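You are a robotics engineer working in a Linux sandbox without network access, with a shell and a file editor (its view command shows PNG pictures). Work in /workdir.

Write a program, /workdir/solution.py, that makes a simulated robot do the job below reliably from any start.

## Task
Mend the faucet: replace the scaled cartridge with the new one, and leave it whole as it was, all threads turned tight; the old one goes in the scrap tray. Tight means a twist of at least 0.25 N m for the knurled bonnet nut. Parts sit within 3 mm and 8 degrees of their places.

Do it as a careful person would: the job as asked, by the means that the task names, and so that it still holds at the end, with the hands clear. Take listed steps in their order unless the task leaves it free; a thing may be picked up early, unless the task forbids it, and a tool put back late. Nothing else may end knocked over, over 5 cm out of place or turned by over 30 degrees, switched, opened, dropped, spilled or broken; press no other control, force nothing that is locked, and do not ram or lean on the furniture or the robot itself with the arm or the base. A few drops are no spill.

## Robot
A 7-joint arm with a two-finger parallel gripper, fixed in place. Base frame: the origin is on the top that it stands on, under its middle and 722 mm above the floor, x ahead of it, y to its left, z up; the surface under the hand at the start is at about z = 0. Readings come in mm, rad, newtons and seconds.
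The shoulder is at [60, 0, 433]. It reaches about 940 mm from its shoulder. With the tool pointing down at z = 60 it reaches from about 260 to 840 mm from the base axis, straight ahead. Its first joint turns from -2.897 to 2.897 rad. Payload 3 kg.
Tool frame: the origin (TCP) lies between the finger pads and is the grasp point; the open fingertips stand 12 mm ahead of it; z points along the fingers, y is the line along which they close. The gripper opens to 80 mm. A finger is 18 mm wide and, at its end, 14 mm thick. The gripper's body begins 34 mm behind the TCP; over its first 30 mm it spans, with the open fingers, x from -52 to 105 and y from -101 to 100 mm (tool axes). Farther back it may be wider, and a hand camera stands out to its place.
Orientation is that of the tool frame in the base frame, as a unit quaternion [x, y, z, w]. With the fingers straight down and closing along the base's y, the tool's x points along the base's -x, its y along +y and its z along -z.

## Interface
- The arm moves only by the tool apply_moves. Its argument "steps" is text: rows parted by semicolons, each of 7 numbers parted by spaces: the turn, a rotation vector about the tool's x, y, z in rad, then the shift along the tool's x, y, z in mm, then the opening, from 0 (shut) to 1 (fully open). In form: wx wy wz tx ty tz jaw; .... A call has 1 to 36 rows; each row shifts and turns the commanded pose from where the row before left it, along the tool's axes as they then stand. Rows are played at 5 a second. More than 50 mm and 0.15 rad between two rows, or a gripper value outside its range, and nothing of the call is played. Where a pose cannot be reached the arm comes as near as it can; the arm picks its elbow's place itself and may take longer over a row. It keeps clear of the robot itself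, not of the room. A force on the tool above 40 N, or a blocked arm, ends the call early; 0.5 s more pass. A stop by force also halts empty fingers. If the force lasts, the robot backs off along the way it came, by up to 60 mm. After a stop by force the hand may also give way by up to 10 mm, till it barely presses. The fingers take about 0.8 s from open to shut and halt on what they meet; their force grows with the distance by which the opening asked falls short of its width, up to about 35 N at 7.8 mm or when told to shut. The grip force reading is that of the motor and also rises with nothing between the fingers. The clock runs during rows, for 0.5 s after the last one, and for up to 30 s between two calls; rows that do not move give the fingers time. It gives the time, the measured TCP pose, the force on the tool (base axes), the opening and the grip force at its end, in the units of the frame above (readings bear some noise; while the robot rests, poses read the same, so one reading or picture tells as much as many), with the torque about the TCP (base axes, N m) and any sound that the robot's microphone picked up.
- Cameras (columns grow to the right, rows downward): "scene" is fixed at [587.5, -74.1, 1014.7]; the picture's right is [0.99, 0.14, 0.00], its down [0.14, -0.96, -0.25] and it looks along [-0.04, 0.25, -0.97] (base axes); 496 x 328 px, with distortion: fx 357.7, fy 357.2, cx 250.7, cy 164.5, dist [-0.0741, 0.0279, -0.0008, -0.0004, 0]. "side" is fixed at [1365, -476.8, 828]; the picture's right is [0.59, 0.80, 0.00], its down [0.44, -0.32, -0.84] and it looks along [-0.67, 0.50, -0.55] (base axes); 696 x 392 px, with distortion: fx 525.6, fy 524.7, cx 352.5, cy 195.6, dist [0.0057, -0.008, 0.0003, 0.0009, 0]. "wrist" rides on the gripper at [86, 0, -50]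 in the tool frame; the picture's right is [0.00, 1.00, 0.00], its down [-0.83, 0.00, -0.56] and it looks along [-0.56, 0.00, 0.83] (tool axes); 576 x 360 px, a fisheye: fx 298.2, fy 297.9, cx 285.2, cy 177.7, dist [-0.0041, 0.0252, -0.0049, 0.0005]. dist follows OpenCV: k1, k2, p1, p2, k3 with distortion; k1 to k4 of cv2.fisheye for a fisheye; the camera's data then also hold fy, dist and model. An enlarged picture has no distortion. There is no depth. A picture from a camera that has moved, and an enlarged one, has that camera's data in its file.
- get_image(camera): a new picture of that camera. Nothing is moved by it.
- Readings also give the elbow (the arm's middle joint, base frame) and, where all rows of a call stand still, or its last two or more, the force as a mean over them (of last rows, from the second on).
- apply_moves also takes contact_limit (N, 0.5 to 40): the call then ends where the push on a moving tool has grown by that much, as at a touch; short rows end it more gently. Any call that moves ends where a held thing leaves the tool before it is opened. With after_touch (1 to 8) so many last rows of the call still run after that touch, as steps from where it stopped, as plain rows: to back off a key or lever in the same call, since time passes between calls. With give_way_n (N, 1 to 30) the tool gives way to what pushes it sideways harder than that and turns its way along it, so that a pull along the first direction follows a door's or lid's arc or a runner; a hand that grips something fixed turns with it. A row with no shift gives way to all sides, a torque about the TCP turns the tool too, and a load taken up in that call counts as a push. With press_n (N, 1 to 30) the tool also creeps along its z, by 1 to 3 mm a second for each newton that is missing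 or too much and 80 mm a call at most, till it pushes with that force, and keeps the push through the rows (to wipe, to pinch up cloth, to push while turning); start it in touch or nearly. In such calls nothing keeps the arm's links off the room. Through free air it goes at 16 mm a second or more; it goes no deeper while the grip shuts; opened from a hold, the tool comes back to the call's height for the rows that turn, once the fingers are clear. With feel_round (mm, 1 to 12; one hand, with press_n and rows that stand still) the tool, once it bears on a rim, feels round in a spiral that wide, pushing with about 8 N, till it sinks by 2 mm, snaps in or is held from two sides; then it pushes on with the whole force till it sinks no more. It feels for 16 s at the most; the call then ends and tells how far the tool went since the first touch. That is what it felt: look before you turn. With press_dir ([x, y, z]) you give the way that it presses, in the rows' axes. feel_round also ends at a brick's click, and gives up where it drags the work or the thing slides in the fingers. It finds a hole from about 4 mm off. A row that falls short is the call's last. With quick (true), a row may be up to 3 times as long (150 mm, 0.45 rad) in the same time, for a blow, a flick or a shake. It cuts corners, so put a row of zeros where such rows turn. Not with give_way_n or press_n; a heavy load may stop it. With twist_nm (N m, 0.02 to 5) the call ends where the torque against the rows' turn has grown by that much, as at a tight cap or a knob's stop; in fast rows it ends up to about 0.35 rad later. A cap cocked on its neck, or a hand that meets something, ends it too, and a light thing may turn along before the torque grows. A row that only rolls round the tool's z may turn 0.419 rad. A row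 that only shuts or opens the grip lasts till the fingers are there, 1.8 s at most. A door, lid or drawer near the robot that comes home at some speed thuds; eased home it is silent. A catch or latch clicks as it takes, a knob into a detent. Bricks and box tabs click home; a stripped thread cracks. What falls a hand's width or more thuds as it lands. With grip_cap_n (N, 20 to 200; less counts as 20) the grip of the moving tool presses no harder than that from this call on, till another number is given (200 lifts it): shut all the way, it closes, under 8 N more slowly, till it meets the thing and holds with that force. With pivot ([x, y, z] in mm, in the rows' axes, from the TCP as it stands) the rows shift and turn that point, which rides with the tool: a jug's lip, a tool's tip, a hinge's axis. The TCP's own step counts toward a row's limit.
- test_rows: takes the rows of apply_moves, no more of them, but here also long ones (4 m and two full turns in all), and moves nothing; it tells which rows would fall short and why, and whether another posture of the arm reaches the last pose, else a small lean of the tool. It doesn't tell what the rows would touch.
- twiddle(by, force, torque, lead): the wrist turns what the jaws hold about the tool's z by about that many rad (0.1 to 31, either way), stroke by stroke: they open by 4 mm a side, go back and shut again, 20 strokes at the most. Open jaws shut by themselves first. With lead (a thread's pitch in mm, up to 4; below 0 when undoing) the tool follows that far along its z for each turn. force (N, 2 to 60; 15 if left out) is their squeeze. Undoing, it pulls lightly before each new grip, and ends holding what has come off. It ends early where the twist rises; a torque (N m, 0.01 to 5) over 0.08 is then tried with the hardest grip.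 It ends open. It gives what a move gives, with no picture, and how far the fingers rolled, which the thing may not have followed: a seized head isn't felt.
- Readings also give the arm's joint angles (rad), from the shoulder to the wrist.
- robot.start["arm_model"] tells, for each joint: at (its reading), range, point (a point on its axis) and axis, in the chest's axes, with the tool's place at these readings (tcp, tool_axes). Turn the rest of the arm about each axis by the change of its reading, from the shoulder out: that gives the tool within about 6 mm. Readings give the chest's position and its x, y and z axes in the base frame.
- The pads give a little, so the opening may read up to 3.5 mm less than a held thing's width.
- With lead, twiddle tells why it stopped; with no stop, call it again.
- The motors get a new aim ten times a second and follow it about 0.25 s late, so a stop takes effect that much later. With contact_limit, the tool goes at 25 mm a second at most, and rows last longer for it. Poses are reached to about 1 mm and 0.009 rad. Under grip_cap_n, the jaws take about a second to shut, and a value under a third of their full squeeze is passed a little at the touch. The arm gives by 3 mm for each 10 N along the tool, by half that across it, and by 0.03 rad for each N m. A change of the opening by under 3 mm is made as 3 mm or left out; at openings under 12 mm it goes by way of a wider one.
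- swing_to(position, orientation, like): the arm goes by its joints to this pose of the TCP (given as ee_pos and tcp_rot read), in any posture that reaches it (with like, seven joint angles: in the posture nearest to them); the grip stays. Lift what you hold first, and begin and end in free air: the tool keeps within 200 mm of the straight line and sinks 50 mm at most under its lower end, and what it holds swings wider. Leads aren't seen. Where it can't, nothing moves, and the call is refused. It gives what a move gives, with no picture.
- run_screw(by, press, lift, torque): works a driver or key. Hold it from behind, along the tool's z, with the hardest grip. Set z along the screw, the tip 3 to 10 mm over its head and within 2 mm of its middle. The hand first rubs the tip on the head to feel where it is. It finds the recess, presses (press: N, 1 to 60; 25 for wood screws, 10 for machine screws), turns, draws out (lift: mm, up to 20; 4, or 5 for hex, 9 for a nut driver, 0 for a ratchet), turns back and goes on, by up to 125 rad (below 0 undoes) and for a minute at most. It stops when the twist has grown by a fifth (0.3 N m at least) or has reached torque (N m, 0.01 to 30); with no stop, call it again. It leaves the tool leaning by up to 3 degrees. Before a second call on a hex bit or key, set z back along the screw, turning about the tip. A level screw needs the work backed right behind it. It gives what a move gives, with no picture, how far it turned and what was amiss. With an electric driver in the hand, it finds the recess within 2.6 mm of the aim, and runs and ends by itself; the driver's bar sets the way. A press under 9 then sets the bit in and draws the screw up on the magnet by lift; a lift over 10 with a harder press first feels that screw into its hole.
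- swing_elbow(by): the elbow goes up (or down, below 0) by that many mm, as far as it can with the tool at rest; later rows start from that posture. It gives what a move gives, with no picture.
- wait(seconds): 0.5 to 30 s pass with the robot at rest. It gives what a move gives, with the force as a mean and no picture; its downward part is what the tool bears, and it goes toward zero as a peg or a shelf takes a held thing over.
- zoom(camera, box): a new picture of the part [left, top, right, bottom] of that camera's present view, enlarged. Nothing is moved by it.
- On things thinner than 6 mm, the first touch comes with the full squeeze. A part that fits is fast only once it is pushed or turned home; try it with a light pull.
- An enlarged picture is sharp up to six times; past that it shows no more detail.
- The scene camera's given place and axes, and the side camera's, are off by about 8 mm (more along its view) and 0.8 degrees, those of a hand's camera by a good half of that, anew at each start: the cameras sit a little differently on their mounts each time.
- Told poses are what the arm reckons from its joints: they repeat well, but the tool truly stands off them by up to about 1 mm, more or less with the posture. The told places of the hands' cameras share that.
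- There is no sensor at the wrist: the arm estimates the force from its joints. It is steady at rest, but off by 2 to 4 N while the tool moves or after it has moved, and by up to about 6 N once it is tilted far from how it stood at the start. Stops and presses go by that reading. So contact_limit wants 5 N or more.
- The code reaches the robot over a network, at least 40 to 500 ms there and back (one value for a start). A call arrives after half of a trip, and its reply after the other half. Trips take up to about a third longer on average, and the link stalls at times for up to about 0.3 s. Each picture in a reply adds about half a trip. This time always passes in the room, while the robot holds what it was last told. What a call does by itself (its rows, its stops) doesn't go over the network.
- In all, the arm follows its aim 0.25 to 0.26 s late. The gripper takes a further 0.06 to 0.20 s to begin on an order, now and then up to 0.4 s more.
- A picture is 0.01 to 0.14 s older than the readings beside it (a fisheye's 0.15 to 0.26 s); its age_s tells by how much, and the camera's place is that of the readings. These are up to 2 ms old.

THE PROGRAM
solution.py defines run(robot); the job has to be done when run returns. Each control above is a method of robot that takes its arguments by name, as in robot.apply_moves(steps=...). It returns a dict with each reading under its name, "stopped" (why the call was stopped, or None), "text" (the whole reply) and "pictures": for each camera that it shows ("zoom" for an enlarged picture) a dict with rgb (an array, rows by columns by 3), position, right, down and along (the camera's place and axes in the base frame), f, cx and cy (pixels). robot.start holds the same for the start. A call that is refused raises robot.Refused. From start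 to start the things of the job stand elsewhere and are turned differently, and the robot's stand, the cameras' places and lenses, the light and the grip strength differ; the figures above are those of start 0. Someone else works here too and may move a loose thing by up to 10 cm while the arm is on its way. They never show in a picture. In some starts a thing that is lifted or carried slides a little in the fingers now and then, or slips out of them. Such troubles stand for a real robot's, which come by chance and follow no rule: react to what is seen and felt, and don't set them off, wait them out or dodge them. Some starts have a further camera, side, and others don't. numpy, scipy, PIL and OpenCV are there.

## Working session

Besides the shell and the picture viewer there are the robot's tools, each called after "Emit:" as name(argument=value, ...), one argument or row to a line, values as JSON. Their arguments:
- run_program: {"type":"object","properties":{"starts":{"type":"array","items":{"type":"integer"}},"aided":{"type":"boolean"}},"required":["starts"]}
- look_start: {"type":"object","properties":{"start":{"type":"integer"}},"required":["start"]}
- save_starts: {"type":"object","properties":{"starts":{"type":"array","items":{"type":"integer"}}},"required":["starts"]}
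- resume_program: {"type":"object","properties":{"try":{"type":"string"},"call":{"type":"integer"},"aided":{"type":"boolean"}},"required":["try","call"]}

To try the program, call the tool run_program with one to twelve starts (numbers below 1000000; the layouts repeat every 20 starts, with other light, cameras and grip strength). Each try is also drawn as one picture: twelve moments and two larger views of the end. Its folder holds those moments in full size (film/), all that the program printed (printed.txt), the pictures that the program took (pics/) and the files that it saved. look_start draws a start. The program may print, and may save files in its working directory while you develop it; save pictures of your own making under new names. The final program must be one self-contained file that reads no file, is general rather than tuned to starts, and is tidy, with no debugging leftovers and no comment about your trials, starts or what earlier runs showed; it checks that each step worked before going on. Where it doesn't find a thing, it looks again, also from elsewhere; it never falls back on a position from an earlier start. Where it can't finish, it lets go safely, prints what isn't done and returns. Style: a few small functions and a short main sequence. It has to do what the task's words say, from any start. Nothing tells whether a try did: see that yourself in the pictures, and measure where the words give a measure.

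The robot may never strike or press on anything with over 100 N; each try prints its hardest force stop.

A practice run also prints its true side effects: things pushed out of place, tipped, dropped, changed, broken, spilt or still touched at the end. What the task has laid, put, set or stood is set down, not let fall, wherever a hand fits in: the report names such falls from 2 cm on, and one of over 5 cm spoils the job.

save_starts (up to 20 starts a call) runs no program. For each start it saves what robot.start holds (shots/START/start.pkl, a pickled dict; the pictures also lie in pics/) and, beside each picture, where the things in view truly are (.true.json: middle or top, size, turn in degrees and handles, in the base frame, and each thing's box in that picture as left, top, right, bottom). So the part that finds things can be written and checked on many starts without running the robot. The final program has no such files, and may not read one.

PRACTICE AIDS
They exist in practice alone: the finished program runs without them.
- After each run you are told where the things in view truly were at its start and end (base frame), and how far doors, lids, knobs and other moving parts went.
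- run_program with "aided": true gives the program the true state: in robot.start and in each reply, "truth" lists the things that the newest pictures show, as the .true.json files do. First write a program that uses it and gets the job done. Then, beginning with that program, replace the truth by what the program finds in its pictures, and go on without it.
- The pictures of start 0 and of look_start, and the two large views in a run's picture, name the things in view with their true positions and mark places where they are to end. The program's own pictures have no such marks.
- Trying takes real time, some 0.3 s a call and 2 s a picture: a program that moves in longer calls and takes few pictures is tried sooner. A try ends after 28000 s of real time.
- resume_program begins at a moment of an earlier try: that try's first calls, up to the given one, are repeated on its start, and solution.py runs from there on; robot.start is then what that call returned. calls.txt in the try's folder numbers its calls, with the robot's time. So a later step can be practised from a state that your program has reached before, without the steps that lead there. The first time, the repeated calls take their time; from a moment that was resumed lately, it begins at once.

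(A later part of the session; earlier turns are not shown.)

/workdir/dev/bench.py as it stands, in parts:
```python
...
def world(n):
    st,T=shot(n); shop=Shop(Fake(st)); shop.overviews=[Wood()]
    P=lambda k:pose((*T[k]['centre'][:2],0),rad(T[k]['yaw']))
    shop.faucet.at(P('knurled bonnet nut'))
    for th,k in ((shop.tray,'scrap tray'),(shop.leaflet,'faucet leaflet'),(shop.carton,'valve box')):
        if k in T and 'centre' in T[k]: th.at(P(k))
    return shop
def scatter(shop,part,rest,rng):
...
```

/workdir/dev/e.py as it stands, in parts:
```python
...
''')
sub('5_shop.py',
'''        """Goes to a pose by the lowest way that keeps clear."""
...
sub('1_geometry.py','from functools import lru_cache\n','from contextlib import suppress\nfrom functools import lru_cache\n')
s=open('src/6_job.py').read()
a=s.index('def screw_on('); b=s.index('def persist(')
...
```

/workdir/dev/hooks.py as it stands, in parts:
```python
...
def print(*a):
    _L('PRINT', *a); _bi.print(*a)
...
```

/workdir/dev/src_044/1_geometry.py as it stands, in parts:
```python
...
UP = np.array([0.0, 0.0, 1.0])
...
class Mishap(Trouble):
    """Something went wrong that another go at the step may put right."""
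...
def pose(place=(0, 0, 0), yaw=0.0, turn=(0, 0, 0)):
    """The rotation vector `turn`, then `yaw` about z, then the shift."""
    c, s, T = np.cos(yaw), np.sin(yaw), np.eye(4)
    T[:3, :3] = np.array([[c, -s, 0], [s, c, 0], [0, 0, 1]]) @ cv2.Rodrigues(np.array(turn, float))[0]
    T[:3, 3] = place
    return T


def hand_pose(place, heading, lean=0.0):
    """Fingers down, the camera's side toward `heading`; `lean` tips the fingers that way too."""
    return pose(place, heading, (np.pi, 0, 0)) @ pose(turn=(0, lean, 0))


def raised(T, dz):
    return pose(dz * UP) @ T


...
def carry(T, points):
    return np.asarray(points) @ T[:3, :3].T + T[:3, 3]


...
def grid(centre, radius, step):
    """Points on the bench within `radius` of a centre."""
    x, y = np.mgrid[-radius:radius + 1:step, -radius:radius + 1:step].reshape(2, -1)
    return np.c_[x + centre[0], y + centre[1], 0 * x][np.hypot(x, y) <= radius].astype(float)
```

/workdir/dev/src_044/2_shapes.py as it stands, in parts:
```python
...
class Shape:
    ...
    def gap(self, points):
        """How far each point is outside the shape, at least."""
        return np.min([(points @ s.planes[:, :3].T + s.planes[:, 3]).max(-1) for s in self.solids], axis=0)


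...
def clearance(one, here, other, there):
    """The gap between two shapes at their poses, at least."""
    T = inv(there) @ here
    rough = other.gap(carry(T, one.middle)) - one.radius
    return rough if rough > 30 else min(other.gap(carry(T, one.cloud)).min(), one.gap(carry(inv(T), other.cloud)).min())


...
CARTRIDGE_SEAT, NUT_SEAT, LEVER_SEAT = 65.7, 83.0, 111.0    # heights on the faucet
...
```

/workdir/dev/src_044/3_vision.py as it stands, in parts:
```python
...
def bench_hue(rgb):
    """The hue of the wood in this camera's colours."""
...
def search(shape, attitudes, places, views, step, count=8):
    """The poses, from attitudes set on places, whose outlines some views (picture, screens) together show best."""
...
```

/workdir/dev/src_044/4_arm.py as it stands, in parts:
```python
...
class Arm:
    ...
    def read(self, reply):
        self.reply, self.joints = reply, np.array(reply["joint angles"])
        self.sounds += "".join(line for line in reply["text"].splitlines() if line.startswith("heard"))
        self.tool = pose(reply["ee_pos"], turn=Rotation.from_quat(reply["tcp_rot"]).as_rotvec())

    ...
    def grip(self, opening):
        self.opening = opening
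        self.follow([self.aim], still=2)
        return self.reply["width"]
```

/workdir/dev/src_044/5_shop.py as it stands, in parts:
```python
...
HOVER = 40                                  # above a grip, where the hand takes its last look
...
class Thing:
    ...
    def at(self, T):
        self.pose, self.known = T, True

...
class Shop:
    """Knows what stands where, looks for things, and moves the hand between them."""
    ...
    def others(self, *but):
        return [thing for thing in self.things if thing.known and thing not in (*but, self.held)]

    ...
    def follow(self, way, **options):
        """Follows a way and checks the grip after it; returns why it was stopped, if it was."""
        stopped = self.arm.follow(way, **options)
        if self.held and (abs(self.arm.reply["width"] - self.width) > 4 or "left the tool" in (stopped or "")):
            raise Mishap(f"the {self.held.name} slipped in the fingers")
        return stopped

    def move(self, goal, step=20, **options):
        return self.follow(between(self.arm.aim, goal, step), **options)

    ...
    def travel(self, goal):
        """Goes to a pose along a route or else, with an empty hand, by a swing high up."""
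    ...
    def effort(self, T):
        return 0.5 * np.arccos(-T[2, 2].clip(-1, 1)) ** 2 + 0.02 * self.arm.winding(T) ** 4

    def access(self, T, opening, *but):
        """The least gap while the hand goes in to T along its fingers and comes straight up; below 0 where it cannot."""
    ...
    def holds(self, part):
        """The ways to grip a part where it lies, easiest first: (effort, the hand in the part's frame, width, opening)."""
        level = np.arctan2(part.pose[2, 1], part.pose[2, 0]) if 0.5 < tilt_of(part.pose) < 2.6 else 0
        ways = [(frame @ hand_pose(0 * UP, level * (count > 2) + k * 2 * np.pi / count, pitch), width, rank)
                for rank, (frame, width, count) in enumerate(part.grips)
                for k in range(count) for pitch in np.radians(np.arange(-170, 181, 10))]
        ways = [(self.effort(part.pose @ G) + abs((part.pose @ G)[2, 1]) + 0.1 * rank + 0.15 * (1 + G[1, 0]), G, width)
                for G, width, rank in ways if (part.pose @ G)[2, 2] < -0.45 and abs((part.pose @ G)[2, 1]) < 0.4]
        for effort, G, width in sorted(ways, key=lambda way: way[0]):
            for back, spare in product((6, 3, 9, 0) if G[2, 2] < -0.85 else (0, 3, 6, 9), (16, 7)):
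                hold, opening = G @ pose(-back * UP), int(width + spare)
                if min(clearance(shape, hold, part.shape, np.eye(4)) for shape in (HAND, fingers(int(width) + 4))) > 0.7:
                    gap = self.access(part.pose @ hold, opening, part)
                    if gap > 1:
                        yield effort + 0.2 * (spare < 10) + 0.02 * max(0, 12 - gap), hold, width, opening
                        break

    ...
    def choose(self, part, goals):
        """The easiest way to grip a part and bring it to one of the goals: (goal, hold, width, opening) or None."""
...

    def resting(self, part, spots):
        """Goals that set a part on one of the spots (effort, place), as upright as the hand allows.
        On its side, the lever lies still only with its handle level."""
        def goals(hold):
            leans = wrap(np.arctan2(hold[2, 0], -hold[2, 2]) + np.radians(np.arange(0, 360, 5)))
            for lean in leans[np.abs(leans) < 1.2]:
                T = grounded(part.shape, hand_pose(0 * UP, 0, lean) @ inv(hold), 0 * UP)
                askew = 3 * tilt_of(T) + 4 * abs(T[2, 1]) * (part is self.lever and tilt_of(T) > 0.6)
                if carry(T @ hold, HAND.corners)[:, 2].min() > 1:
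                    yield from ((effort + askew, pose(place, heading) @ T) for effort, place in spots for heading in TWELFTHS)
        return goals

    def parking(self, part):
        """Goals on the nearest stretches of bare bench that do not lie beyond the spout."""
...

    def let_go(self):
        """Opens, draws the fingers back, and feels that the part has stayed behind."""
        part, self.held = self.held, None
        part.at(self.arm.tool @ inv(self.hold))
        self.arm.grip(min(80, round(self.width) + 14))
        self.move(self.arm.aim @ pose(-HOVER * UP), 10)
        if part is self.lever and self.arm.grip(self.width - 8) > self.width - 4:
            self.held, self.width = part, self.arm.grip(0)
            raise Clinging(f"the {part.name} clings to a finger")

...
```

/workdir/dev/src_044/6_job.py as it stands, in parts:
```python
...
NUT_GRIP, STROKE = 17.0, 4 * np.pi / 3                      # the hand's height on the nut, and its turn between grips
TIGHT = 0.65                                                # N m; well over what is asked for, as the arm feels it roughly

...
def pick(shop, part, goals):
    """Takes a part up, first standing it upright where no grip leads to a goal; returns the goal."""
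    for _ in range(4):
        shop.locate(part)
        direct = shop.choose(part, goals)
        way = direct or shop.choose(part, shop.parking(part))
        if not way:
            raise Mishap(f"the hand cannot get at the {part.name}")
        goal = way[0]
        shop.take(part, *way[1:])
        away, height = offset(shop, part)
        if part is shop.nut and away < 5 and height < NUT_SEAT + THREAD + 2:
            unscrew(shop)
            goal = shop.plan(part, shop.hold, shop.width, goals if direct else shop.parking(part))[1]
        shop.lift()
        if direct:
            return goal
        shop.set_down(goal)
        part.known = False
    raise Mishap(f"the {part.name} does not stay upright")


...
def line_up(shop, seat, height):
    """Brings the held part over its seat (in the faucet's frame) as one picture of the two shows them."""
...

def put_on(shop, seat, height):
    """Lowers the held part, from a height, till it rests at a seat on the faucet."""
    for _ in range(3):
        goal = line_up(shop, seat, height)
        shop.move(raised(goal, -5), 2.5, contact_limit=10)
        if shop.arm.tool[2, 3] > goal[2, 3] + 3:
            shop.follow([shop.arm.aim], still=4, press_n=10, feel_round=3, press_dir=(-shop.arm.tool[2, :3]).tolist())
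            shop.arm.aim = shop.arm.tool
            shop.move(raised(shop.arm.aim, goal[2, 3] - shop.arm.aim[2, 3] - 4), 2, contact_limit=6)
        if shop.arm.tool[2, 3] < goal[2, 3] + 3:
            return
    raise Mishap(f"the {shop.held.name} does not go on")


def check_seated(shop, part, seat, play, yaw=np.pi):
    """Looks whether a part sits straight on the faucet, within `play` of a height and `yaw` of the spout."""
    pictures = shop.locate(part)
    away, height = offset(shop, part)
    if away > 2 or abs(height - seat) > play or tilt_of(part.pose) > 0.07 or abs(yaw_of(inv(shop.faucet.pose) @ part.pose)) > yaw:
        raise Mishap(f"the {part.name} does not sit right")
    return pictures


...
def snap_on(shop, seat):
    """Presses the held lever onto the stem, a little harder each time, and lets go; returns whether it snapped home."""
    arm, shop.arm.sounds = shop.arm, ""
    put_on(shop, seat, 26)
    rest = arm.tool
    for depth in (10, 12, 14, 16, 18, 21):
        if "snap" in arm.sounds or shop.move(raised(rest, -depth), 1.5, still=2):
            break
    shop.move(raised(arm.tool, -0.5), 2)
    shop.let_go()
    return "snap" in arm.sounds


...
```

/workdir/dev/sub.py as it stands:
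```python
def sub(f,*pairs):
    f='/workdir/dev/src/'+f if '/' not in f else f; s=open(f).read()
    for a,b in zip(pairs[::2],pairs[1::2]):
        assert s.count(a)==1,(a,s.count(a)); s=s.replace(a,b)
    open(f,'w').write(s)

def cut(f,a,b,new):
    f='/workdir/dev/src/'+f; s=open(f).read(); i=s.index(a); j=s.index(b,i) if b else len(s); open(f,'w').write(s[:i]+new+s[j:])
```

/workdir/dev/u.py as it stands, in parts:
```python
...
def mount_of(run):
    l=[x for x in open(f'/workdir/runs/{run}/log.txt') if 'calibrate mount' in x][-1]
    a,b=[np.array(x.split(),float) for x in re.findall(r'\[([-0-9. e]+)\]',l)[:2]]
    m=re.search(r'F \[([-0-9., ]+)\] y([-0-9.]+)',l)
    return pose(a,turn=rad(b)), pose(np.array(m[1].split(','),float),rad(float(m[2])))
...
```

```bash
cd /workdir; cat dev/sub.py; cat dev/src/3_vision.py
```

```text
def sub(f,*pairs):
    f='/workdir/dev/src/'+f if '/' not in f else f; s=open(f).read()
    for a,b in zip(pairs[::2],pairs[1::2]):
        assert s.count(a)==1,(a,s.count(a)); s=s.replace(a,b)
    open(f,'w').write(s)

def cut(f,a,b,new):
    f='/workdir/dev/src/'+f; s=open(f).read(); i=s.index(a); j=s.index(b,i) if b else len(s); open(f,'w').write(s[:i]+new+s[j:])
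# ---------------------------------------------------------------- pictures

def hues(rgb):
    log = np.log(cv2.GaussianBlur(rgb.astype(np.float32), (0, 0), 0.8) + 6)
    return log[..., :2] - log[..., 1:]


def bench_hue(rgb):
    """The hue of the wood in this camera's colours."""
    hue = hues(rgb).reshape(-1, 2)
    middle = np.array([0.16, 0.32])
    for width in (0.14, 0.08, 0.06):
        middle = np.median(np.vstack([hue[norm(hue - middle, axis=1) < width], middle]), axis=0)
    return middle


def sample(image, pixels):
    """The image at the nearest pixels."""
    u, v = (np.clip(pixels[..., k] + 0.5, 0, image.shape[1 - k] - 1).astype(int) for k in (0, 1))
    return image[v, u]


class Picture:
    """A camera picture with the means to project points of the base frame into it."""

    def __init__(self, data, bench, mount=np.eye(4)):
        self.data, self.told, self.screens = data, np.eye(4), []
        self.told[:3] = np.column_stack([data[key] for key in ("right", "down", "along", "position")])
        self.pose = self.told @ mount
        self.tone = np.sqrt(data["rgb"].astype(np.float32) + 8)
        self.colours = norm((hues(data["rgb"]) - bench)[..., None, :] - HUES, axis=-1).argmin(-1)

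    def project(self, points, camera=None):
        d, camera = self.data, self.pose if camera is None else camera
        local = (points - camera[:3, 3]) @ camera[:3, :3]
        flat = local[..., :2] / np.maximum(local[..., 2:], 1e-3)
        if "model" in d:
            r = np.hypot(flat[..., :1], flat[..., 1:]) + 1e-9
            if d["model"] == "fisheye":
                flat = flat * np.arctan(r) * np.polyval([*d["dist"][::-1], 1], np.arctan(r) ** 2) / r
            else:
                flat = flat * np.polyval([d["dist"][1], d["dist"][0], 1], np.minimum(r, 1.1) ** 2)
        return flat * (d["f"], d.get("fy", d["f"])) + (d["cx"], d["cy"])

    def shows(self, pixels, margin=3):
        return ((pixels >= margin) & (pixels < np.array(self.tone.shape[1::-1]) - margin)).all(-1)

    def scale(self, point):
        """Pixels for each millimetre at a point."""
        return self.data["f"] / norm(point - self.pose[:3, 3])

    def hidden(self, points, screens):
        hidden = ~self.shows(self.project(points))
        for shape, T in screens:
            hidden[~hidden] = shape.hides(carry(inv(T), points[~hidden]), carry(inv(T), self.pose[:3, 3]))
        return hidden

    def outline(self, shape, T, screens=()):
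        """A shape's outline: indices of its points in sight, their pixels, the normals there, the share in sight."""
        drawn = shape.outline(carry(inv(T), self.pose[:3, 3]))
        seen = drawn if screens is None else drawn[~self.hidden(carry(T, shape.points[drawn]), screens)]
        pixels = self.project(carry(T, shape.points[seen]))
        along = self.project(carry(T, shape.points[seen] + 0.1 * shape.tangents[seen])) - pixels
        normals = along[:, ::-1] * (1, -1) / (norm(along, axis=1, keepdims=True) + 1e-9)
        return seen, pixels, normals, len(seen) / max(len(drawn), 1)

    def agrees(self, shape, T, seen, shifts=0):
        """Whether the shape's own colour shows just inside each of some points of its outline."""
        return sample(self.colours, self.project(carry(T, shape.inner[seen]) + shifts)) == shape.colours[seen]

    def coloured(self, shape, T, seen, shifts=0):
        """How well the shape's own colours show (0 to 1)."""
        seen = seen[shape.colours[seen] != ANY]
        return np.minimum(1, 0.1 + (self.agrees(shape, T, seen, shifts).sum(-1) + 0.5) / (len(seen) + 1) / shape.tint)

    def nearest_edges(self, pixels, normals, reach):
        """How far along each normal (px) there is an edge within `reach`, and how clear it is (0 to 1)."""
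        step = max(reach / 8, 0.5)
        across, along = np.arange(-10, 11) * step, np.arange(-2, 3) * max(step, 1.2)
        spots = (pixels[:, None, None] + across[:, None, None] * normals[:, None, None]
                 + along[:, None] * (normals[:, ::-1] * (1, -1))[:, None, None])
        tone = cv2.remap(self.tone, spots.reshape(len(pixels), -1, 2).astype(np.float32), None, cv2.INTER_LINEAR,
                         borderMode=cv2.BORDER_REPLICATE).reshape(*spots.shape[:3], 3).mean(2)
        jump = norm(tone[:, 2:] - tone[:, :-2], axis=2) / min(step, 1.5)
        before, here, after = jump[:, :-2], jump[:, 1:-1], jump[:, 2:]
        clear = np.where((here >= before) & (here >= after), here ** 2 / (here ** 2 + 0.6 ** 2), 0)
        best = np.arange(len(pixels)), np.argmax(clear * np.exp(-(across[2:-2] / (8 * step)) ** 2), axis=1)
        shift = 0.5 * (after - before)[best] / np.maximum((2 * here - before - after)[best], 1e-6)
        return across[2:-2][best[1]] + step * np.clip(shift, -0.5, 0.5), clear[best]

    def edge_maps(self, zoom):
        """For eight directions of its normal, how clear an edge lies by each pixel of the picture shrunk by `zoom`."""
        tone = cv2.GaussianBlur(cv2.resize(self.tone, None, fx=zoom, fy=zoom, interpolation=cv2.INTER_AREA), (0, 0), 0.6)
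        slope = cv2.Sobel(tone, -1, 1, 0) / 4 + 1j * cv2.Sobel(tone, -1, 0, 1) / 4
        twice = (slope ** 2).sum(2)
        clear = np.abs(twice) / (np.abs(twice) + 1.0)
        maps = [clear * np.cos(np.angle(twice) / 2 - k * np.pi / 8) ** 12 for k in range(8)]
        return np.dstack([cv2.blur(cv2.dilate(m.astype(np.float32), np.ones((3, 3))), (2, 2)) for m in maps])

    def match(self, shape, T, shifts, zoom, maps):
        """How well the colours and the edge maps show a shape's outline at each of some shifts from a pose."""
        seen, _, normals, _ = self.outline(shape, T, None)
        few = slice(None, None, len(seen) // 60 + 1)
        scores = self.coloured(shape, T, seen[::len(seen) // 25 + 1], shifts)
        near = scores > 0.7 * scores.max()
        pixels = self.project(carry(T, shape.points[seen[few]]) + shifts[near])
        ways = np.round(np.arctan2(normals[few, 1], normals[few, 0]) * 8 / np.pi).astype(int) % 8
        u, v = (np.clip((pixels[..., k] + 0.5) * zoom, 0, maps.shape[1 - k] - 1).astype(int) for k in (0, 1))
        scores[near] *= (maps[v, u, ways] * self.shows(pixels)).mean(1)
        return scores * near


def fit(shape, start, views, spread, reach, fine):
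    """The pose within about `spread` of `start` (in its own axes) that lays a shape on the edges in some views
    (picture, screens), and how well they bear it out (0 to 1)."""
    x, steps, prior = np.zeros(6), np.array([0.1] * 3 + [0.002] * 3), 1 / np.square(spread)
    fine = max(fine, 0.8 / max(picture.scale(start[:3, 3]) for picture, _ in views))
    for reach in [*np.geomspace(max(reach, 2 * fine), 1.3 * fine, 5), 1.3 * fine]:
        T, slopes, misses, clears, looks = nudged(start, x), [], [], [], []
        for picture, screens in views:
            seen, pixels, normals, share = picture.outline(shape, T, screens)
            if len(seen) < 15:
                return start, 0.0
            scale = picture.scale(T[:3, 3])
            miss, clear = picture.nearest_edges(pixels, normals, reach * scale)
            moved = np.array([picture.project(carry(nudged(start, x + d), shape.points[seen])) for d in np.diag(steps)])
            slopes.append(((moved - pixels) * normals).sum(2).T / steps / scale)
            misses.append(miss / scale)
            clears.append(clear)
            looks.append(min(1, share / 0.5) * picture.coloured(shape, T, seen))
        J, miss, clear, change = np.concatenate(slopes), np.concatenate(misses), np.concatenate(clears), np.zeros(6)
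        for _ in range(5):
            w = clear / (1 + ((miss - J @ change) / (0.35 * reach)) ** 2) ** 2 / (0.5 + reach / 2) ** 2
            change = np.linalg.solve((J.T * w) @ J + np.diag(prior), (J.T * w) @ miss - prior * x)
        x = x + change
    borne = [look * np.mean(clear * np.exp(-((miss - J @ change) / fine) ** 2))
             for look, clear, miss, J in zip(looks, clears, misses, slopes)]
    return nudged(start, x), (np.mean(borne) + min(borne)) / 2


def search(shape, attitudes, places, views, step, count=8):
    """The poses, from attitudes set on places, whose outlines some views (picture, screens) together show best."""
    middles, colour, likely, found = places + shape.middle[2] * UP, shape.colours[shape.colours != ANY][0], True, []
    for picture, screens in views:
        size = int(shape.radius * np.median([picture.scale(m) for m in middles[::50]]) / 2) + 1
        share = sample(cv2.blur(np.float32(picture.colours == colour), (size, size)), picture.project(middles))
        likely = likely & (share > 0.3 * shape.tint) & ~picture.hidden(middles, screens)
    places = places[likely]
    tiles = np.unique((places - middles.min(0) * (1, 1, 0)) // 300, axis=0, return_inverse=True)[1].ravel()
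    for tile in (places[tiles == k] for k in np.unique(tiles)):
        centre = tile.mean(0)
        zooms = [(picture, min(1, 2 / step / picture.scale(centre))) for picture, _ in views]
        maps, shifts = [(picture, zoom, picture.edge_maps(zoom)) for picture, zoom in zooms], (tile - centre)[:, None]
        for T in (pose(centre) @ attitude for attitude in attitudes):
            scores = np.prod([picture.match(shape, T, shifts, zoom, edges) for picture, zoom, edges in maps], axis=0)
            found.append((scores.max(), pose(shifts[scores.argmax(), 0]) @ T))
    poses = []
    for _, T in sorted(found, key=lambda entry: -entry[0]):
        if len(poses) < count and all(norm(carry(T, shape.cloud) - carry(B, shape.cloud), axis=1).max() > 4 * step for B in poses):
            poses.append(T)
    return poses
```

```bash
cd /workdir; python3 - <<'EOF'
exec(open('dev/sub.py').read())
cut('6_job.py','def put_on(','def check_seated(','''def lower(shop, goal):
    """Lowers the held part till it bears; returns how far above a goal the hand has stopped."""
    arm = shop.arm
    shop.move(raised(arm.aim, goal[2, 3] - arm.aim[2, 3] - 5), 2.5, contact_limit=10)
    return arm.tool[2, 3] - goal[2, 3]


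def put_on(shop, seat, height):
    """Lowers the held part onto a seat on the faucet. It feels round for the way in, and turns a lug to find its notch."""
    arm, lug = shop.arm, LUG if shop.held is shop.new else 0
    for _ in range(3):
        goal = line_up(shop, seat, height)
        short = lower(shop, goal)
        if short > 3 + lug:
            shop.follow([arm.aim], still=4, press_n=10, feel_round=3, press_dir=(-arm.tool[2, :3]).tolist())
            arm.aim, short = arm.tool, arm.tool[2, 3] - goal[2, 3]
        bearing = arm.aim @ inv(shop.hold)
        for twist in (0.07, -0.07, 0.14, -0.14):
            if 3 < short < 3 + lug:
                shop.move(raised(bearing, 3) @ pose(yaw=twist) @ shop.hold, 2, still=1)
                short = lower(shop, goal)
        if short < 3:
            return
    raise Mishap(f"the {shop.held.name} does not go on")


''')
sub('6_job.py','TIGHT = 0.65 ','''LUG = 11.0                                                  # how deep the cartridge's lug goes into its notch
TIGHT = 0.65 ''',
'''within `play` of a height and `yaw` of the spout."""''','''no more than `play` above a seat and within `yaw` of the spout."""''',
'''abs(height - seat) > play or''','''not -5 < height - seat < play or''',
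'''    shop.move(raised(arm.tool, -0.5), 2)
    shop.let_go()''','''    shop.move(raised(arm.tool, -0.5), 2)
    shop.let_go(spare=40)''')
sub('5_shop.py','''    def let_go(self):''','''    def let_go(self, spare=14):''',
'''self.arm.grip(min(80, round(self.width) + 14))''','''self.arm.grip(min(80, round(self.width) + spare))''',
'''        """The ways to grip a part where it lies, easiest first: (effort, the hand in the part's frame, width, opening)."""
''','''        """The ways to grip a part where it lies, easiest first: (effort, the hand in the part's frame, width, opening).
        The camera is best on the side of the handle or lug; pads that close square to the handle can catch on the lever."""
''',
'''        ways = [(self.effort(part.pose @ G) + abs((part.pose @ G)[2, 1]) + 0.1 * rank + 0.15 * (1 + G[1, 0]), G, width)
                for G, width, rank in ways if (part.pose @ G)[2, 2] < -0.45 and abs((part.pose @ G)[2, 1]) < 0.4]
''','''        ways = [(0.1 * rank + 0.15 * (1 + G[1, 0]) + 0.5 * (part is self.lever and abs(G[0, 1]) > 0.99), G, part.pose @ G, width)
                for G, width, rank in ways]
        ways = [(effort + self.effort(T) + abs(T[2, 1]), G, width) for effort, G, T, width in ways
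                if T[2, 2] < -0.45 and abs(T[2, 1]) < 0.4]
''')
EOF
dev/build.sh hooks drops
```

```text
1311 solution.py
```

Emit:
run_program(
  starts=[91,92,93,94,95,96,97,98,99,100,101,102],
)

```text
start 91: the program ran to its end; ended at 740 s after 393 calls; force stops 0; side effects: none; picture: runs/055_start91/film.png
truly, at the start (base frame, mm): new cartridge middle [86.0, 629.0, 32.0], turned -114.0 degrees; knurled bonnet nut middle [265.0, 570.0, 93.0], turned -90.0 degrees; faucet lever middle [232.0, 570.0, 129.0], turned -90.0 degrees; scrap tray top [245.0, 300.0, 4.0], turned -90.0 degrees
truly, at the end (base frame, mm): new cartridge middle [264.0, 570.0, 98.0], turned -87.0 degrees; knurled bonnet nut middle [265.0, 570.0, 93.0], turned -25.0 degrees; faucet lever middle [232.0, 569.0, 129.0], turned -88.0 degrees; scaled cartridge middle [259.0, 300.0, 26.0], turned 167.0 degrees; scrap tray top [244.0, 295.0, 4.0], turned -91.0 degrees; faucet leaflet middle [617.0, 599.0, 133.0], turned -81.0 degrees; scrap tray middle [244.0, 295.0, 14.0], turned -91.0 degrees
Mishap: the scaled cartridge slipped in the fingers.
Mishap: the scaled cartridge slipped in the fingers.
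Mishap: the new cartridge has been moved.
Mishap: the new cartridge slipped in the fingers.
The faucet is mended.

start 92: the program ran to its end; ended at 1398 s after 669 calls; force stops 0; side effects: none; picture: runs/055_start92/film.png
truly, at the start (base frame, mm): new cartridge middle [362.0, -327.0, 32.0], turned 136.0 degrees; knurled bonnet nut middle [534.0, -272.0, 93.0], turned 135.0 degrees; faucet lever middle [557.0, -249.0, 129.0], turned 135.0 degrees; scrap tray top [357.0, -67.0, 4.0], turned 135.0 degrees; faucet leaflet middle [227.0, -421.0, 133.0], turned 138.0 degrees
truly, at the end (base frame, mm): new cartridge middle [535.0, -271.0, 98.0], turned 138.0 degrees; knurled bonnet nut middle [534.0, -272.0, 93.0], turned 169.0 degrees; faucet lever middle [558.0, -250.0, 129.0], turned 133.0 degrees; scaled cartridge middle [357.0, -69.0, 36.0], turned -60.0 degrees; scrap tray top [357.0, -67.0, 4.0], turned 135.0 degrees; faucet leaflet middle [227.0, -421.0, 133.0], turned 138.0 degrees
Mishap: the lever slipped in the fingers.
Mishap: the bonnet nut slipped in the fingers.
Mishap: the scaled cartridge slipped in the fingers.
Mishap: the scaled cartridge has been moved.
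Mishap: the bonnet nut does not stay upright.
Mishap: the bonnet nut does not stay upright.
Mishap: the bonnet nut slipped in the fingers.
The faucet is mended.

start 93: the program ran to its end; ended at 915 s after 391 calls; force stops 0; side effects: none; picture: runs/055_start93/film.png
truly, at the start (base frame, mm): new cartridge middle [713.0, 305.0, 32.0], turned -144.0 degrees; knurled bonnet nut middle [520.0, 235.0, 93.0], turned -180.0 degrees; faucet lever middle [520.0, 268.0, 129.0], turned 180.0 degrees; scrap tray top [250.0, 255.0, 4.0], turned 180.0 degrees; scrap tray middle [250.0, 255.0, 14.0], turned 180.0 degrees; valve box middle [140.0, 465.0, 25.0], turned -170.0 degrees
truly, at the end (base frame, mm): new cartridge middle [520.0, 237.0, 98.0], turned 179.0 degrees; knurled bonnet nut middle [520.0, 235.0, 93.0], turned 65.0 degrees; faucet lever middle [520.0, 268.0, 129.0], turned 179.0 degrees; scaled cartridge middle [252.0, 261.0, 36.0], turned 75.0 degrees; scrap tray top [244.0, 258.0, 4.0], turned -179.0 degrees; faucet leaflet middle [419.0, 1.0, 133.0], turned 161.0 degrees
Mishap: the scaled cartridge slipped in the fingers.
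Mishap: the bonnet nut slipped in the fingers.
The faucet is mended.

start 94: the program ran to its end; ended at 815 s after 381 calls; force stops 0; side effects: none; picture: runs/055_start94/film.png
truly, at the start (base frame, mm): new cartridge middle [492.0, 353.0, 32.0], turned -175.0 degrees; knurled bonnet nut middle [530.0, 265.0, 93.0], turned 0.0 degrees; faucet lever middle [530.0, 232.0, 129.0], turned 0.0 degrees; scrap tray top [800.0, 245.0, 4.0], turned 0.0 degrees
truly, at the end (base frame, mm): new cartridge middle [530.0, 264.0, 98.0], turned 1.0 degrees; knurled bonnet nut middle [530.0, 265.0, 93.0], turned 69.0 degrees; faucet lever middle [530.0, 232.0, 129.0], turned 0.0 degrees; scaled cartridge middle [797.0, 230.0, 21.0], turned 0.0 degrees; scrap tray top [800.0, 243.0, 4.0], turned 0.0 degrees; faucet leaflet middle [518.0, 525.0, 133.0], turned -8.0 degrees; scrap tray middle [800.0, 243.0, 14.0], turned 0.0 degrees
Mishap: the bonnet nut slipped in the fingers.
Mishap: the scaled cartridge slipped in the fingers.
Mishap: the bonnet nut slipped in the fingers.
The faucet is mended.

start 95: the program ran to its end; ended at 938 s after 456 calls; force stops 0; side effects: none; picture: runs/055_start95/film.png
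truly, at the start (base frame, mm): new cartridge middle [262.0, 256.0, 32.0], turned 116.0 degrees; knurled bonnet nut middle [329.0, 350.0, 93.0], turned 45.0 degrees; faucet lever middle [352.0, 327.0, 129.0], turned 45.0 degrees; scrap tray top [534.0, 527.0, 4.0], turned 45.0 degrees; scrap tray middle [534.0, 527.0, 14.0], turned 45.0 degrees
truly, at the end (base frame, mm): new cartridge middle [330.0, 349.0, 98.0], turned 43.0 degrees; knurled bonnet nut middle [329.0, 350.0, 93.0], turned 48.0 degrees; faucet lever middle [351.0, 326.0, 129.0], turned 43.0 degrees; scaled cartridge middle [535.0, 528.0, 36.0], turned 0.0 degrees; scrap tray top [534.0, 527.0, 4.0], turned 45.0 degrees; faucet leaflet middle [181.0, 650.0, 133.0], turned 45.0 degrees
Mishap: the new cartridge slipped in the fingers.
Mishap: the bonnet nut slipped in the fingers.
Mishap: the lever slipped in the fingers.
Mishap: the lever slipped in the fingers.
Mishap: the lever does not go on.
The faucet is mended.

start 96: the program ran to its end; ended at 1192 s after 539 calls; force stops 0; side effects: none; picture: runs/055_start96/film.png
truly, at the start (base frame, mm): new cartridge middle [297.0, 659.0, 32.0], turned 90.0 degrees; knurled bonnet nut middle [308.0, 499.0, 93.0], turned -135.0 degrees; faucet lever middle [284.0, 522.0, 129.0], turned -135.0 degrees; scrap tray top [103.0, 322.0, 4.0], turned -135.0 degrees; faucet leaflet middle [412.0, 328.0, 133.0], turned -134.0 degrees
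truly, at the end (base frame, mm): new cartridge middle [307.0, 499.0, 98.0], turned -133.0 degrees; knurled bonnet nut middle [308.0, 499.0, 93.0], turned -69.0 degrees; faucet lever middle [284.0, 521.0, 129.0], turned -134.0 degrees; scaled cartridge middle [103.0, 321.0, 36.0], turned -33.0 degrees; scrap tray top [103.0, 322.0, 4.0], turned -135.0 degrees; faucet leaflet middle [412.0, 328.0, 133.0], turned -134.0 degrees
Mishap: the scaled cartridge slipped in the fingers.
Mishap: the scaled cartridge has been moved.
Mishap: the bonnet nut slipped in the fingers.
Mishap: the bonnet nut slipped in the fingers.
Mishap: the bonnet nut slipped in the fingers.
Mishap: the lever slipped in the fingers.
The faucet is mended.

start 97: the program ran to its end; ended at 744 s after 335 calls; force stops 0; side effects: none; picture: runs/055_start97/film.png
truly, at the start (base frame, mm): new cartridge middle [114.0, 784.0, 32.0], turned -68.0 degrees; knurled bonnet nut middle [265.0, 570.0, 93.0], turned -90.0 degrees; faucet lever middle [232.0, 570.0, 129.0], turned -90.0 degrees; scrap tray top [245.0, 300.0, 4.0], turned -90.0 degrees; scrap tray middle [245.0, 300.0, 14.0], turned -90.0 degrees; faucet leaflet middle [482.0, 546.0, 133.0], turned -101.0 degrees
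truly, at the end (base frame, mm): new cartridge middle [264.0, 570.0, 98.0], turned -88.0 degrees; knurled bonnet nut middle [265.0, 570.0, 93.0], turned 98.0 degrees; faucet lever middle [232.0, 569.0, 129.0], turned -89.0 degrees; scaled cartridge middle [246.0, 298.0, 36.0], turned -60.0 degrees; scrap tray top [245.0, 300.0, 4.0], turned -90.0 degrees; faucet leaflet middle [482.0, 546.0, 133.0], turned -101.0 degrees; scrap tray middle [245.0, 300.0, 14.0], turned -90.0 degrees
Mishap: the bonnet nut slipped in the fingers.
Mishap: the bonnet nut slipped in the fingers.
The faucet is mended.

start 98: the program ran to its end; ended at 771 s after 339 calls; force stops 0; side effects: none; picture: runs/055_start98/film.png
truly, at the start (base frame, mm): new cartridge middle [732.0, 188.0, 32.0], turned 125.0 degrees; knurled bonnet nut middle [570.0, 235.0, 93.0], turned -180.0 degrees; faucet lever middle [570.0, 268.0, 129.0], turned 180.0 degrees; scrap tray top [300.0, 255.0, 4.0], turned 180.0 degrees; faucet leaflet middle [599.0, -26.0, 133.0], turned 169.0 degrees
truly, at the end (base frame, mm): new cartridge middle [570.0, 236.0, 98.0], turned 179.0 degrees; knurled bonnet nut middle [570.0, 235.0, 93.0], turned 151.0 degrees; faucet lever middle [571.0, 268.0, 129.0], turned 178.0 degrees; scaled cartridge middle [297.0, 256.0, 36.0], turned -89.0 degrees; scrap tray top [300.0, 255.0, 4.0], turned 180.0 degrees; faucet leaflet middle [599.0, -26.0, 133.0], turned 169.0 degrees
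Mishap: the lever slipped in the fingers.
Mishap: the bonnet nut slipped in the fingers.
Mishap: the lever slipped in the fingers.
The faucet is mended.

start 99: the program ran to its end; ended at 525 s after 243 calls; force stops 0; side effects: none; picture: runs/055_start99/film.png
truly, at the start (base frame, mm): new cartridge middle [193.0, 472.0, 32.0], turned 73.0 degrees; knurled bonnet nut middle [258.0, 421.0, 93.0], turned 45.0 degrees; faucet lever middle [281.0, 397.0, 129.0], turned 45.0 degrees; scrap tray top [463.0, 598.0, 4.0], turned 45.0 degrees
truly, at the end (base frame, mm): new cartridge middle [184.0, 519.0, 17.0], turned -95.0 degrees; knurled bonnet nut middle [108.0, 330.0, 10.0], turned 45.0 degrees; faucet lever middle [417.0, 208.0, 18.0], turned 15.0 degrees; scaled cartridge middle [463.0, 597.0, 36.0], turned 59.0 degrees; scrap tray top [463.0, 598.0, 4.0], turned 45.0 degrees; faucet leaflet middle [127.0, 638.0, 133.0], turned 52.0 degrees; scrap tray middle [463.0, 598.0, 14.0], turned 45.0 degrees
Mishap: the scaled cartridge slipped in the fingers.
Mishap: the new cartridge slipped in the fingers.
Mishap: the hand cannot get at the new cartridge.
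Mishap: the hand cannot get at the new cartridge.
Mishap: the hand cannot get at the new cartridge.
Mishap: the hand cannot get at the new cartridge.
Mishap: the hand cannot get at the new cartridge.
Mishap: the hand cannot get at the new cartridge.
Mishap: the hand cannot get at the new cartridge.
Mishap: the hand cannot get at the new cartridge.
Mishap: the hand cannot get at the new cartridge.
Stopped, as the hand cannot get at the new cartridge. Not done: fit the new cartridge; screw the bonnet nut tight; press the lever on.

start 100: the program ran to its end; ended at 1364 s after 559 calls; force stops 0; side effects: none; picture: runs/055_start100/film.png
truly, at the start (base frame, mm): new cartridge middle [348.0, 301.0, 32.0], turned -127.0 degrees; knurled bonnet nut middle [530.0, 165.0, 93.0], turned 0.0 degrees; faucet lever middle [530.0, 132.0, 129.0], turned 0.0 degrees; scrap tray top [800.0, 145.0, 4.0], turned 0.0 degrees
truly, at the end (base frame, mm): new cartridge middle [530.0, 163.0, 98.0], turned 2.0 degrees; knurled bonnet nut middle [530.0, 165.0, 93.0], turned 129.0 degrees; faucet lever middle [359.0, 401.0, 18.0], turned -99.0 degrees; scaled cartridge middle [800.0, 142.0, 36.0], turned -30.0 degrees; scrap tray top [800.0, 145.0, 4.0], turned 0.0 degrees; faucet leaflet middle [533.0, 495.0, 133.0], turned -9.0 degrees
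Mishap: the lever slipped in the fingers.
Mishap: the bonnet nut slipped in the fingers.
Mishap: the new cartridge slipped in the fingers.
Mishap: the bonnet nut does not go on.
Mishap: the bonnet nut has been moved.
Mishap: the lever slipped in the fingers.
Mishap: the lever has been moved.
Mishap: the lever slipped in the fingers.
Mishap: the lever slipped in the fingers.
Mishap: the hand cannot get at the lever.
Mishap: the hand cannot get at the lever.
Mishap: the hand cannot get at the lever.
Mishap: the hand cannot get at the lever.
Mishap: the hand cannot get at the lever.
Mishap: the hand cannot get at the lever.
Stopped, as the hand cannot get at the lever. Not done: press the lever on.

start 101: the program ran to its end; ended at 894 s after 415 calls; force stops 0; side effects: none; picture: runs/055_start101/film.png
truly, at the start (base frame, mm): new cartridge middle [271.0, 245.0, 32.0], turned -102.0 degrees; knurled bonnet nut middle [235.0, 530.0, 93.0], turned 90.0 degrees; faucet lever middle [268.0, 530.0, 129.0], turned 90.0 degrees; scrap tray top [255.0, 800.0, 4.0], turned 90.0 degrees; faucet leaflet middle [-3.0, 470.0, 133.0], turned 110.0 degrees
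truly, at the end (base frame, mm): new cartridge middle [237.0, 530.0, 98.0], turned 90.0 degrees; knurled bonnet nut middle [235.0, 530.0, 93.0], turned -178.0 degrees; faucet lever middle [268.0, 531.0, 129.0], turned 92.0 degrees; scaled cartridge middle [256.0, 799.0, 36.0], turned 30.0 degrees; scrap tray top [255.0, 800.0, 4.0], turned 90.0 degrees; faucet leaflet middle [-3.0, 470.0, 133.0], turned 110.0 degrees
Mishap: the scaled cartridge slipped in the fingers.
Mishap: the scaled cartridge slipped in the fingers.
Mishap: the new cartridge has been moved.
Mishap: the bonnet nut slipped in the fingers.
The faucet is mended.

start 102: the program ran to its end; ended at 626 s after 315 calls; force stops 0; side effects: none; picture: runs/055_start102/film.png
truly, at the start (base frame, mm): new cartridge middle [168.0, 541.0, 32.0], turned 116.0 degrees; knurled bonnet nut middle [258.0, 491.0, 93.0], turned 45.0 degrees; faucet lever middle [281.0, 468.0, 129.0], turned 45.0 degrees; scrap tray top [463.0, 668.0, 4.0], turned 45.0 degrees
truly, at the end (base frame, mm): new cartridge middle [259.0, 491.0, 98.0], turned 44.0 degrees; knurled bonnet nut middle [258.0, 491.0, 93.0], turned 83.0 degrees; faucet lever middle [282.0, 469.0, 129.0], turned 46.0 degrees; scaled cartridge middle [464.0, 668.0, 36.0], turned 119.0 degrees; scrap tray top [463.0, 668.0, 4.0], turned 45.0 degrees; faucet leaflet middle [75.0, 724.0, 133.0], turned 33.0 degrees
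Mishap: the lever slipped in the fingers.
Mishap: the scaled cartridge slipped in the fingers.
Mishap: the scaled cartridge slipped in the fingers.
The faucet is mended.
```

```bash
cd /workdir; grep "refine new cart" runs/055_start99/log.txt | tail -1; grep "refine lever" runs/055_start100/log.txt | tail -1; grep "refine faucet leaf\|refine leaflet" runs/055_start99/log.txt runs/055_start100/log.txt; cat > dev/hem.py <<'EOF'
exec(open('/workdir/dev/bench.py').read().split("if __name__")[0])
def setup(a):
    n,name,rest,seed=a; shop=world(n); part=getattr(shop,name); rng=np.random.default_rng(seed); F=shop.faucet.pose
    if name!='new': shop.new.at(raised(F,CARTRIDGE_SEAT))
    if name=='lever': shop.nut.at(raised(F,NUT_SEAT))
    while True:
        T,r=scatter(shop,part,rest,rng); an=rng.uniform(0,7); d=np.array([np.cos(an),np.sin(an),0])*3; hit=None
        for k in range(60):
            hit=[o.name for o in shop.others(part) if clearance(part.shape,raised(pose(d)@T,1.6),o.shape,o.pose)<=0]
            if hit: break
            T=pose(d)@T
        if hit: break
    part.at(T); return shop,part,hit[0]
def hemmed(a):
    shop,part,hit=setup(a); t=time.process_time()
    return a,hit,bool(shop.choose(part,shop.parking(part))),time.process_time()-t
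if __name__=='__main__':
    kinds=[(n,r) for n in ('lever','nut','new') for r in ('up','side','down') if (n,r)!=('new','down')]
    R=Pool(2).map(hemmed,[(i%20,n,r,1000+i) for n,r in kinds for i in range(40)],1)
    pickle.dump(R,open('/workdir/dev/hem.pkl','wb'))
    import collections
    for n,r in kinds:
        x=[e for e in R if e[0][1:3]==(n,r)]; print(n,r,dict(collections.Counter(e[1] for e in x)),'nogrip',dict(collections.Counter(e[1] for e in x if not e[2])),'t%.1f'%np.mean([e[3] for e in x]))
EOF
OMP_NUM_THREADS=1 timeout 570 python3 dev/hem.py
```

```text
 515.8 c242 refine new cartridge n1 p2 [215.6, 515.6, 17.0] y-134.0 t89.2 q0.77 (0.1s)
1353.5 c558 refine lever n1 p2 [391.7, 395.0, -0.6] y-99.5 t0.0 q0.73 (0.1s)
runs/055_start99/log.txt:  51.6 c24 refine leaflet n24 p3 [126.1, 637.9, -3.4] y51.3 t0.8 q0.65 (2.2s)
runs/055_start100/log.txt:  47.2 c24 refine leaflet n24 p3 [532.5, 496.1, -2.3] y-8.3 t0.1 q0.75 (2.0s)
```

```bash
cd /workdir; ls -la dev/hem.pkl; ps aux | grep hem.py | head -3; sed -i 's/for i in range(40)/for i in range(24)/' dev/hem.py; (OMP_NUM_THREADS=1 nohup python3 dev/hem.py > dev/hem.out 2>&1 &) ; sleep 1
```

```text
agent     8827  0.0  0.0   4320  2680 ?        S    20:33   0:00 grep hem.pyls: cannot access 'dev/hem.pkl': No such file or directory
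```

```bash
cd /workdir; cat > dev/resgen.py <<'EOF'
"""resgen.py RUN CALL STEP : writes dev/res.py, which rebuilds the shop from the log and goes on at a step"""
import sys
exec(open('/workdir/dev/u.py').read())
run,call,step=sys.argv[1],int(sys.argv[2]),int(sys.argv[3])
M,F=mount_of(run); P={}
for l in open(f'/workdir/runs/{run}/log.txt'):
    m=re.search(r' c(\d+) refine (.+?) n\d+ p\d+ \[(.*?)\] y([-0-9.]+) t([-0-9.]+) q([0-9.]+)',l)
    if m and int(m[1])<=call and float(m[6])>0.4: P[m[2]]=([float(v) for v in m[3].split(',')],float(m[4]))
    m=re.search(r' c(\d+) choose (.+?) hold .* goal \[(.*?)\] y([-0-9.]+)',l)
    if m and int(m[1])<=call: P[m[2]]=([float(v) for v in m[3].split(',')],float(m[4]))
P.pop('faucet',0)
bench=bench_hue(cv2.imread(f'/workdir/runs/{run}/pics/000_wrist.png')[...,::-1])
open('/workdir/dev/res.py','w').write(f'''

class Wood:
    colours=np.zeros((9,9),int)
    def project(s,p): return np.ones((len(p),2))*4
    def shows(s,p): return np.ones(len(p),bool)
_sinit=Shop.__init__
def _resumed(shop,robot):
    st=dict(robot.start); st['pictures']={{'wrist':robot.get_image(camera='wrist')['pictures']['wrist']}}; robot.start=st
    _sinit(shop,robot); shop.overviews=[Wood()]; shop.bench['wrist']=np.array({bench.tolist()})
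    shop.mount=np.array({M.tolist()}); shop.faucet.at(np.array({F.tolist()}))
    for name,(p,y) in {P}.items(): next(t for t in shop.things if t.name==name).at(pose(p,np.radians(y)))
    shop.arm.opening=st['width']
Shop.__init__=_resumed
_persist=persist; _skip=[{step}]
def persist(shop,step,*a,**k):
    if _skip[0]: _skip[0]-=1; return
    return _persist(shop,step,*a,**k)
''')
print(P)
EOF
grep -m1 "cannot get" runs/055_start99/log.txt runs/055_start100/log.txt;  python3 dev/resgen.py 055_start100 500 6; sleep 420; cat dev/hem.out
```

```text
runs/055_start99/log.txt: 412.4 c194 PRINT Mishap: the hand cannot get at the new cartridge.
runs/055_start100/log.txt:1253.5 c528 PRINT Mishap: the hand cannot get at the lever.
{'leaflet': ([532.5, 496.1, -2.3], -8.3), 'carton': ([913.8, -65.6, -3.8], -171.5), 'scrap tray': ([799.8, 144.5, -0.6], -179.5), 'new cartridge': ([530.2, 163.5, 66.2], 1.5), 'lever': ([522.4, 158.6, 119.6], 106.6), 'bonnet nut': ([530.2, 163.7, 83.7], -126.0), 'scaled cartridge': ([800.7, 142.1, 3.7], -30.0)}
```

```bash
cd /workdir; python3 - <<'EOF'
exec(open('dev/sub.py').read())
sub('5_shop.py','''    def resting(self, part, spots):''','''    def drag_out(self, part):
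        """Slides a hemmed-in part toward open bench, under the shut fingertips."""
        middle, things = part.middle(), self.others(part)
        top = np.r_[middle[:2], carry(part.pose, part.shape.solids[0].corners)[:, 2].max()]
        presses = [hand_pose(top, heading, lean) @ pose(-12 * UP)
                   for heading in np.radians(np.arange(0, 360, 15)) for lean in (0, -0.25, 0.25, -0.5, 0.5)]
        presses = [T for T in sorted(presses, key=self.effort) if self.access(T, 0, part) > 1]
        shifts = [shift for shift in grid(0 * UP, 60, 15) if norm(shift) > 20 and all(
            clearance(part.shape, pose(share * shift + 2 * UP) @ part.pose, thing.shape, thing.pose) > 0
            for thing in things for share in (0.5, 1))]
        shifts.sort(key=lambda shift: sum(1 / max(1, thing.shape.gap(carry(inv(thing.pose), top + shift + 30 * UP))) for thing in things))
        for shift, T in product(shifts, presses):
            if all(self.access(pose(share * shift) @ T, 0, part) > 1 for share in (0.5, 1)):
                self.arm.opening = 0
                self.travel(raised(T, HOVER))
                self.move(raised(T, -6), 2.5, contact_limit=5)
                self.move(pose(shift) @ self.arm.aim, 3, press_n=5, press_dir=(-T[2, :3]).tolist())
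                self.arm.aim = self.arm.tool
                self.move(raised(self.arm.aim, HOVER), 10)
                part.at(pose(shift) @ part.pose)
                return
        raise Mishap(f"the hand cannot get at the {part.name}")

    def resting(self, part, spots):''')
sub('6_job.py','''            raise Mishap(f"the hand cannot get at the {part.name}")
''','''            shop.drag_out(part)
            continue
''','''    """Takes a part up, first standing it upright where no grip leads to a goal; returns the goal."""''',
'''    """Takes a part up, first sliding it out or standing it upright where no grip leads to a goal; returns the goal."""''',
'''raise Mishap(f"the {part.name} does not stay upright")''','''raise Mishap(f"the {part.name} does not lie fit for a grip")''')
EOF
python3 dev/resgen.py 055_start100 528 6; dev/build.sh hooks res; cat dev/hem.out
```

```text
{'leaflet': ([532.5, 496.1, -2.3], -8.3), 'carton': ([913.8, -65.6, -3.8], -171.5), 'scrap tray': ([799.8, 144.5, -0.6], -179.5), 'new cartridge': ([530.2, 163.5, 66.2], 1.5), 'lever': ([391.0, 395.1, -1.2], -99.3), 'bonnet nut': ([530.2, 163.7, 83.7], -126.0), 'scaled cartridge': ([800.7, 142.1, 3.7], -30.0)}
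1326 solution.py
```

Emit:
resume_program(
  try="055_start100",
  call=528,
)

```text
start 100: the program ran to its end; ended at 1382 s after 57 calls; force stops 1, the hardest at 40 N; side effects: none; picture: runs/056_start100/film.png
truly, at the start (base frame, mm): new cartridge middle [348.0, 301.0, 32.0], turned -127.0 degrees; knurled bonnet nut middle [530.0, 165.0, 93.0], turned 0.0 degrees; faucet lever middle [530.0, 132.0, 129.0], turned 0.0 degrees; scrap tray top [800.0, 145.0, 4.0], turned 0.0 degrees
truly, at the end (base frame, mm): new cartridge middle [530.0, 163.0, 98.0], turned 2.0 degrees; knurled bonnet nut middle [530.0, 165.0, 93.0], turned 129.0 degrees; faucet lever middle [530.0, 132.0, 129.0], turned -1.0 degrees; scaled cartridge middle [800.0, 142.0, 36.0], turned -30.0 degrees; scrap tray top [800.0, 145.0, 4.0], turned 0.0 degrees; scrap tray middle [800.0, 145.0, 14.0], turned 0.0 degrees
The faucet is mended.
```

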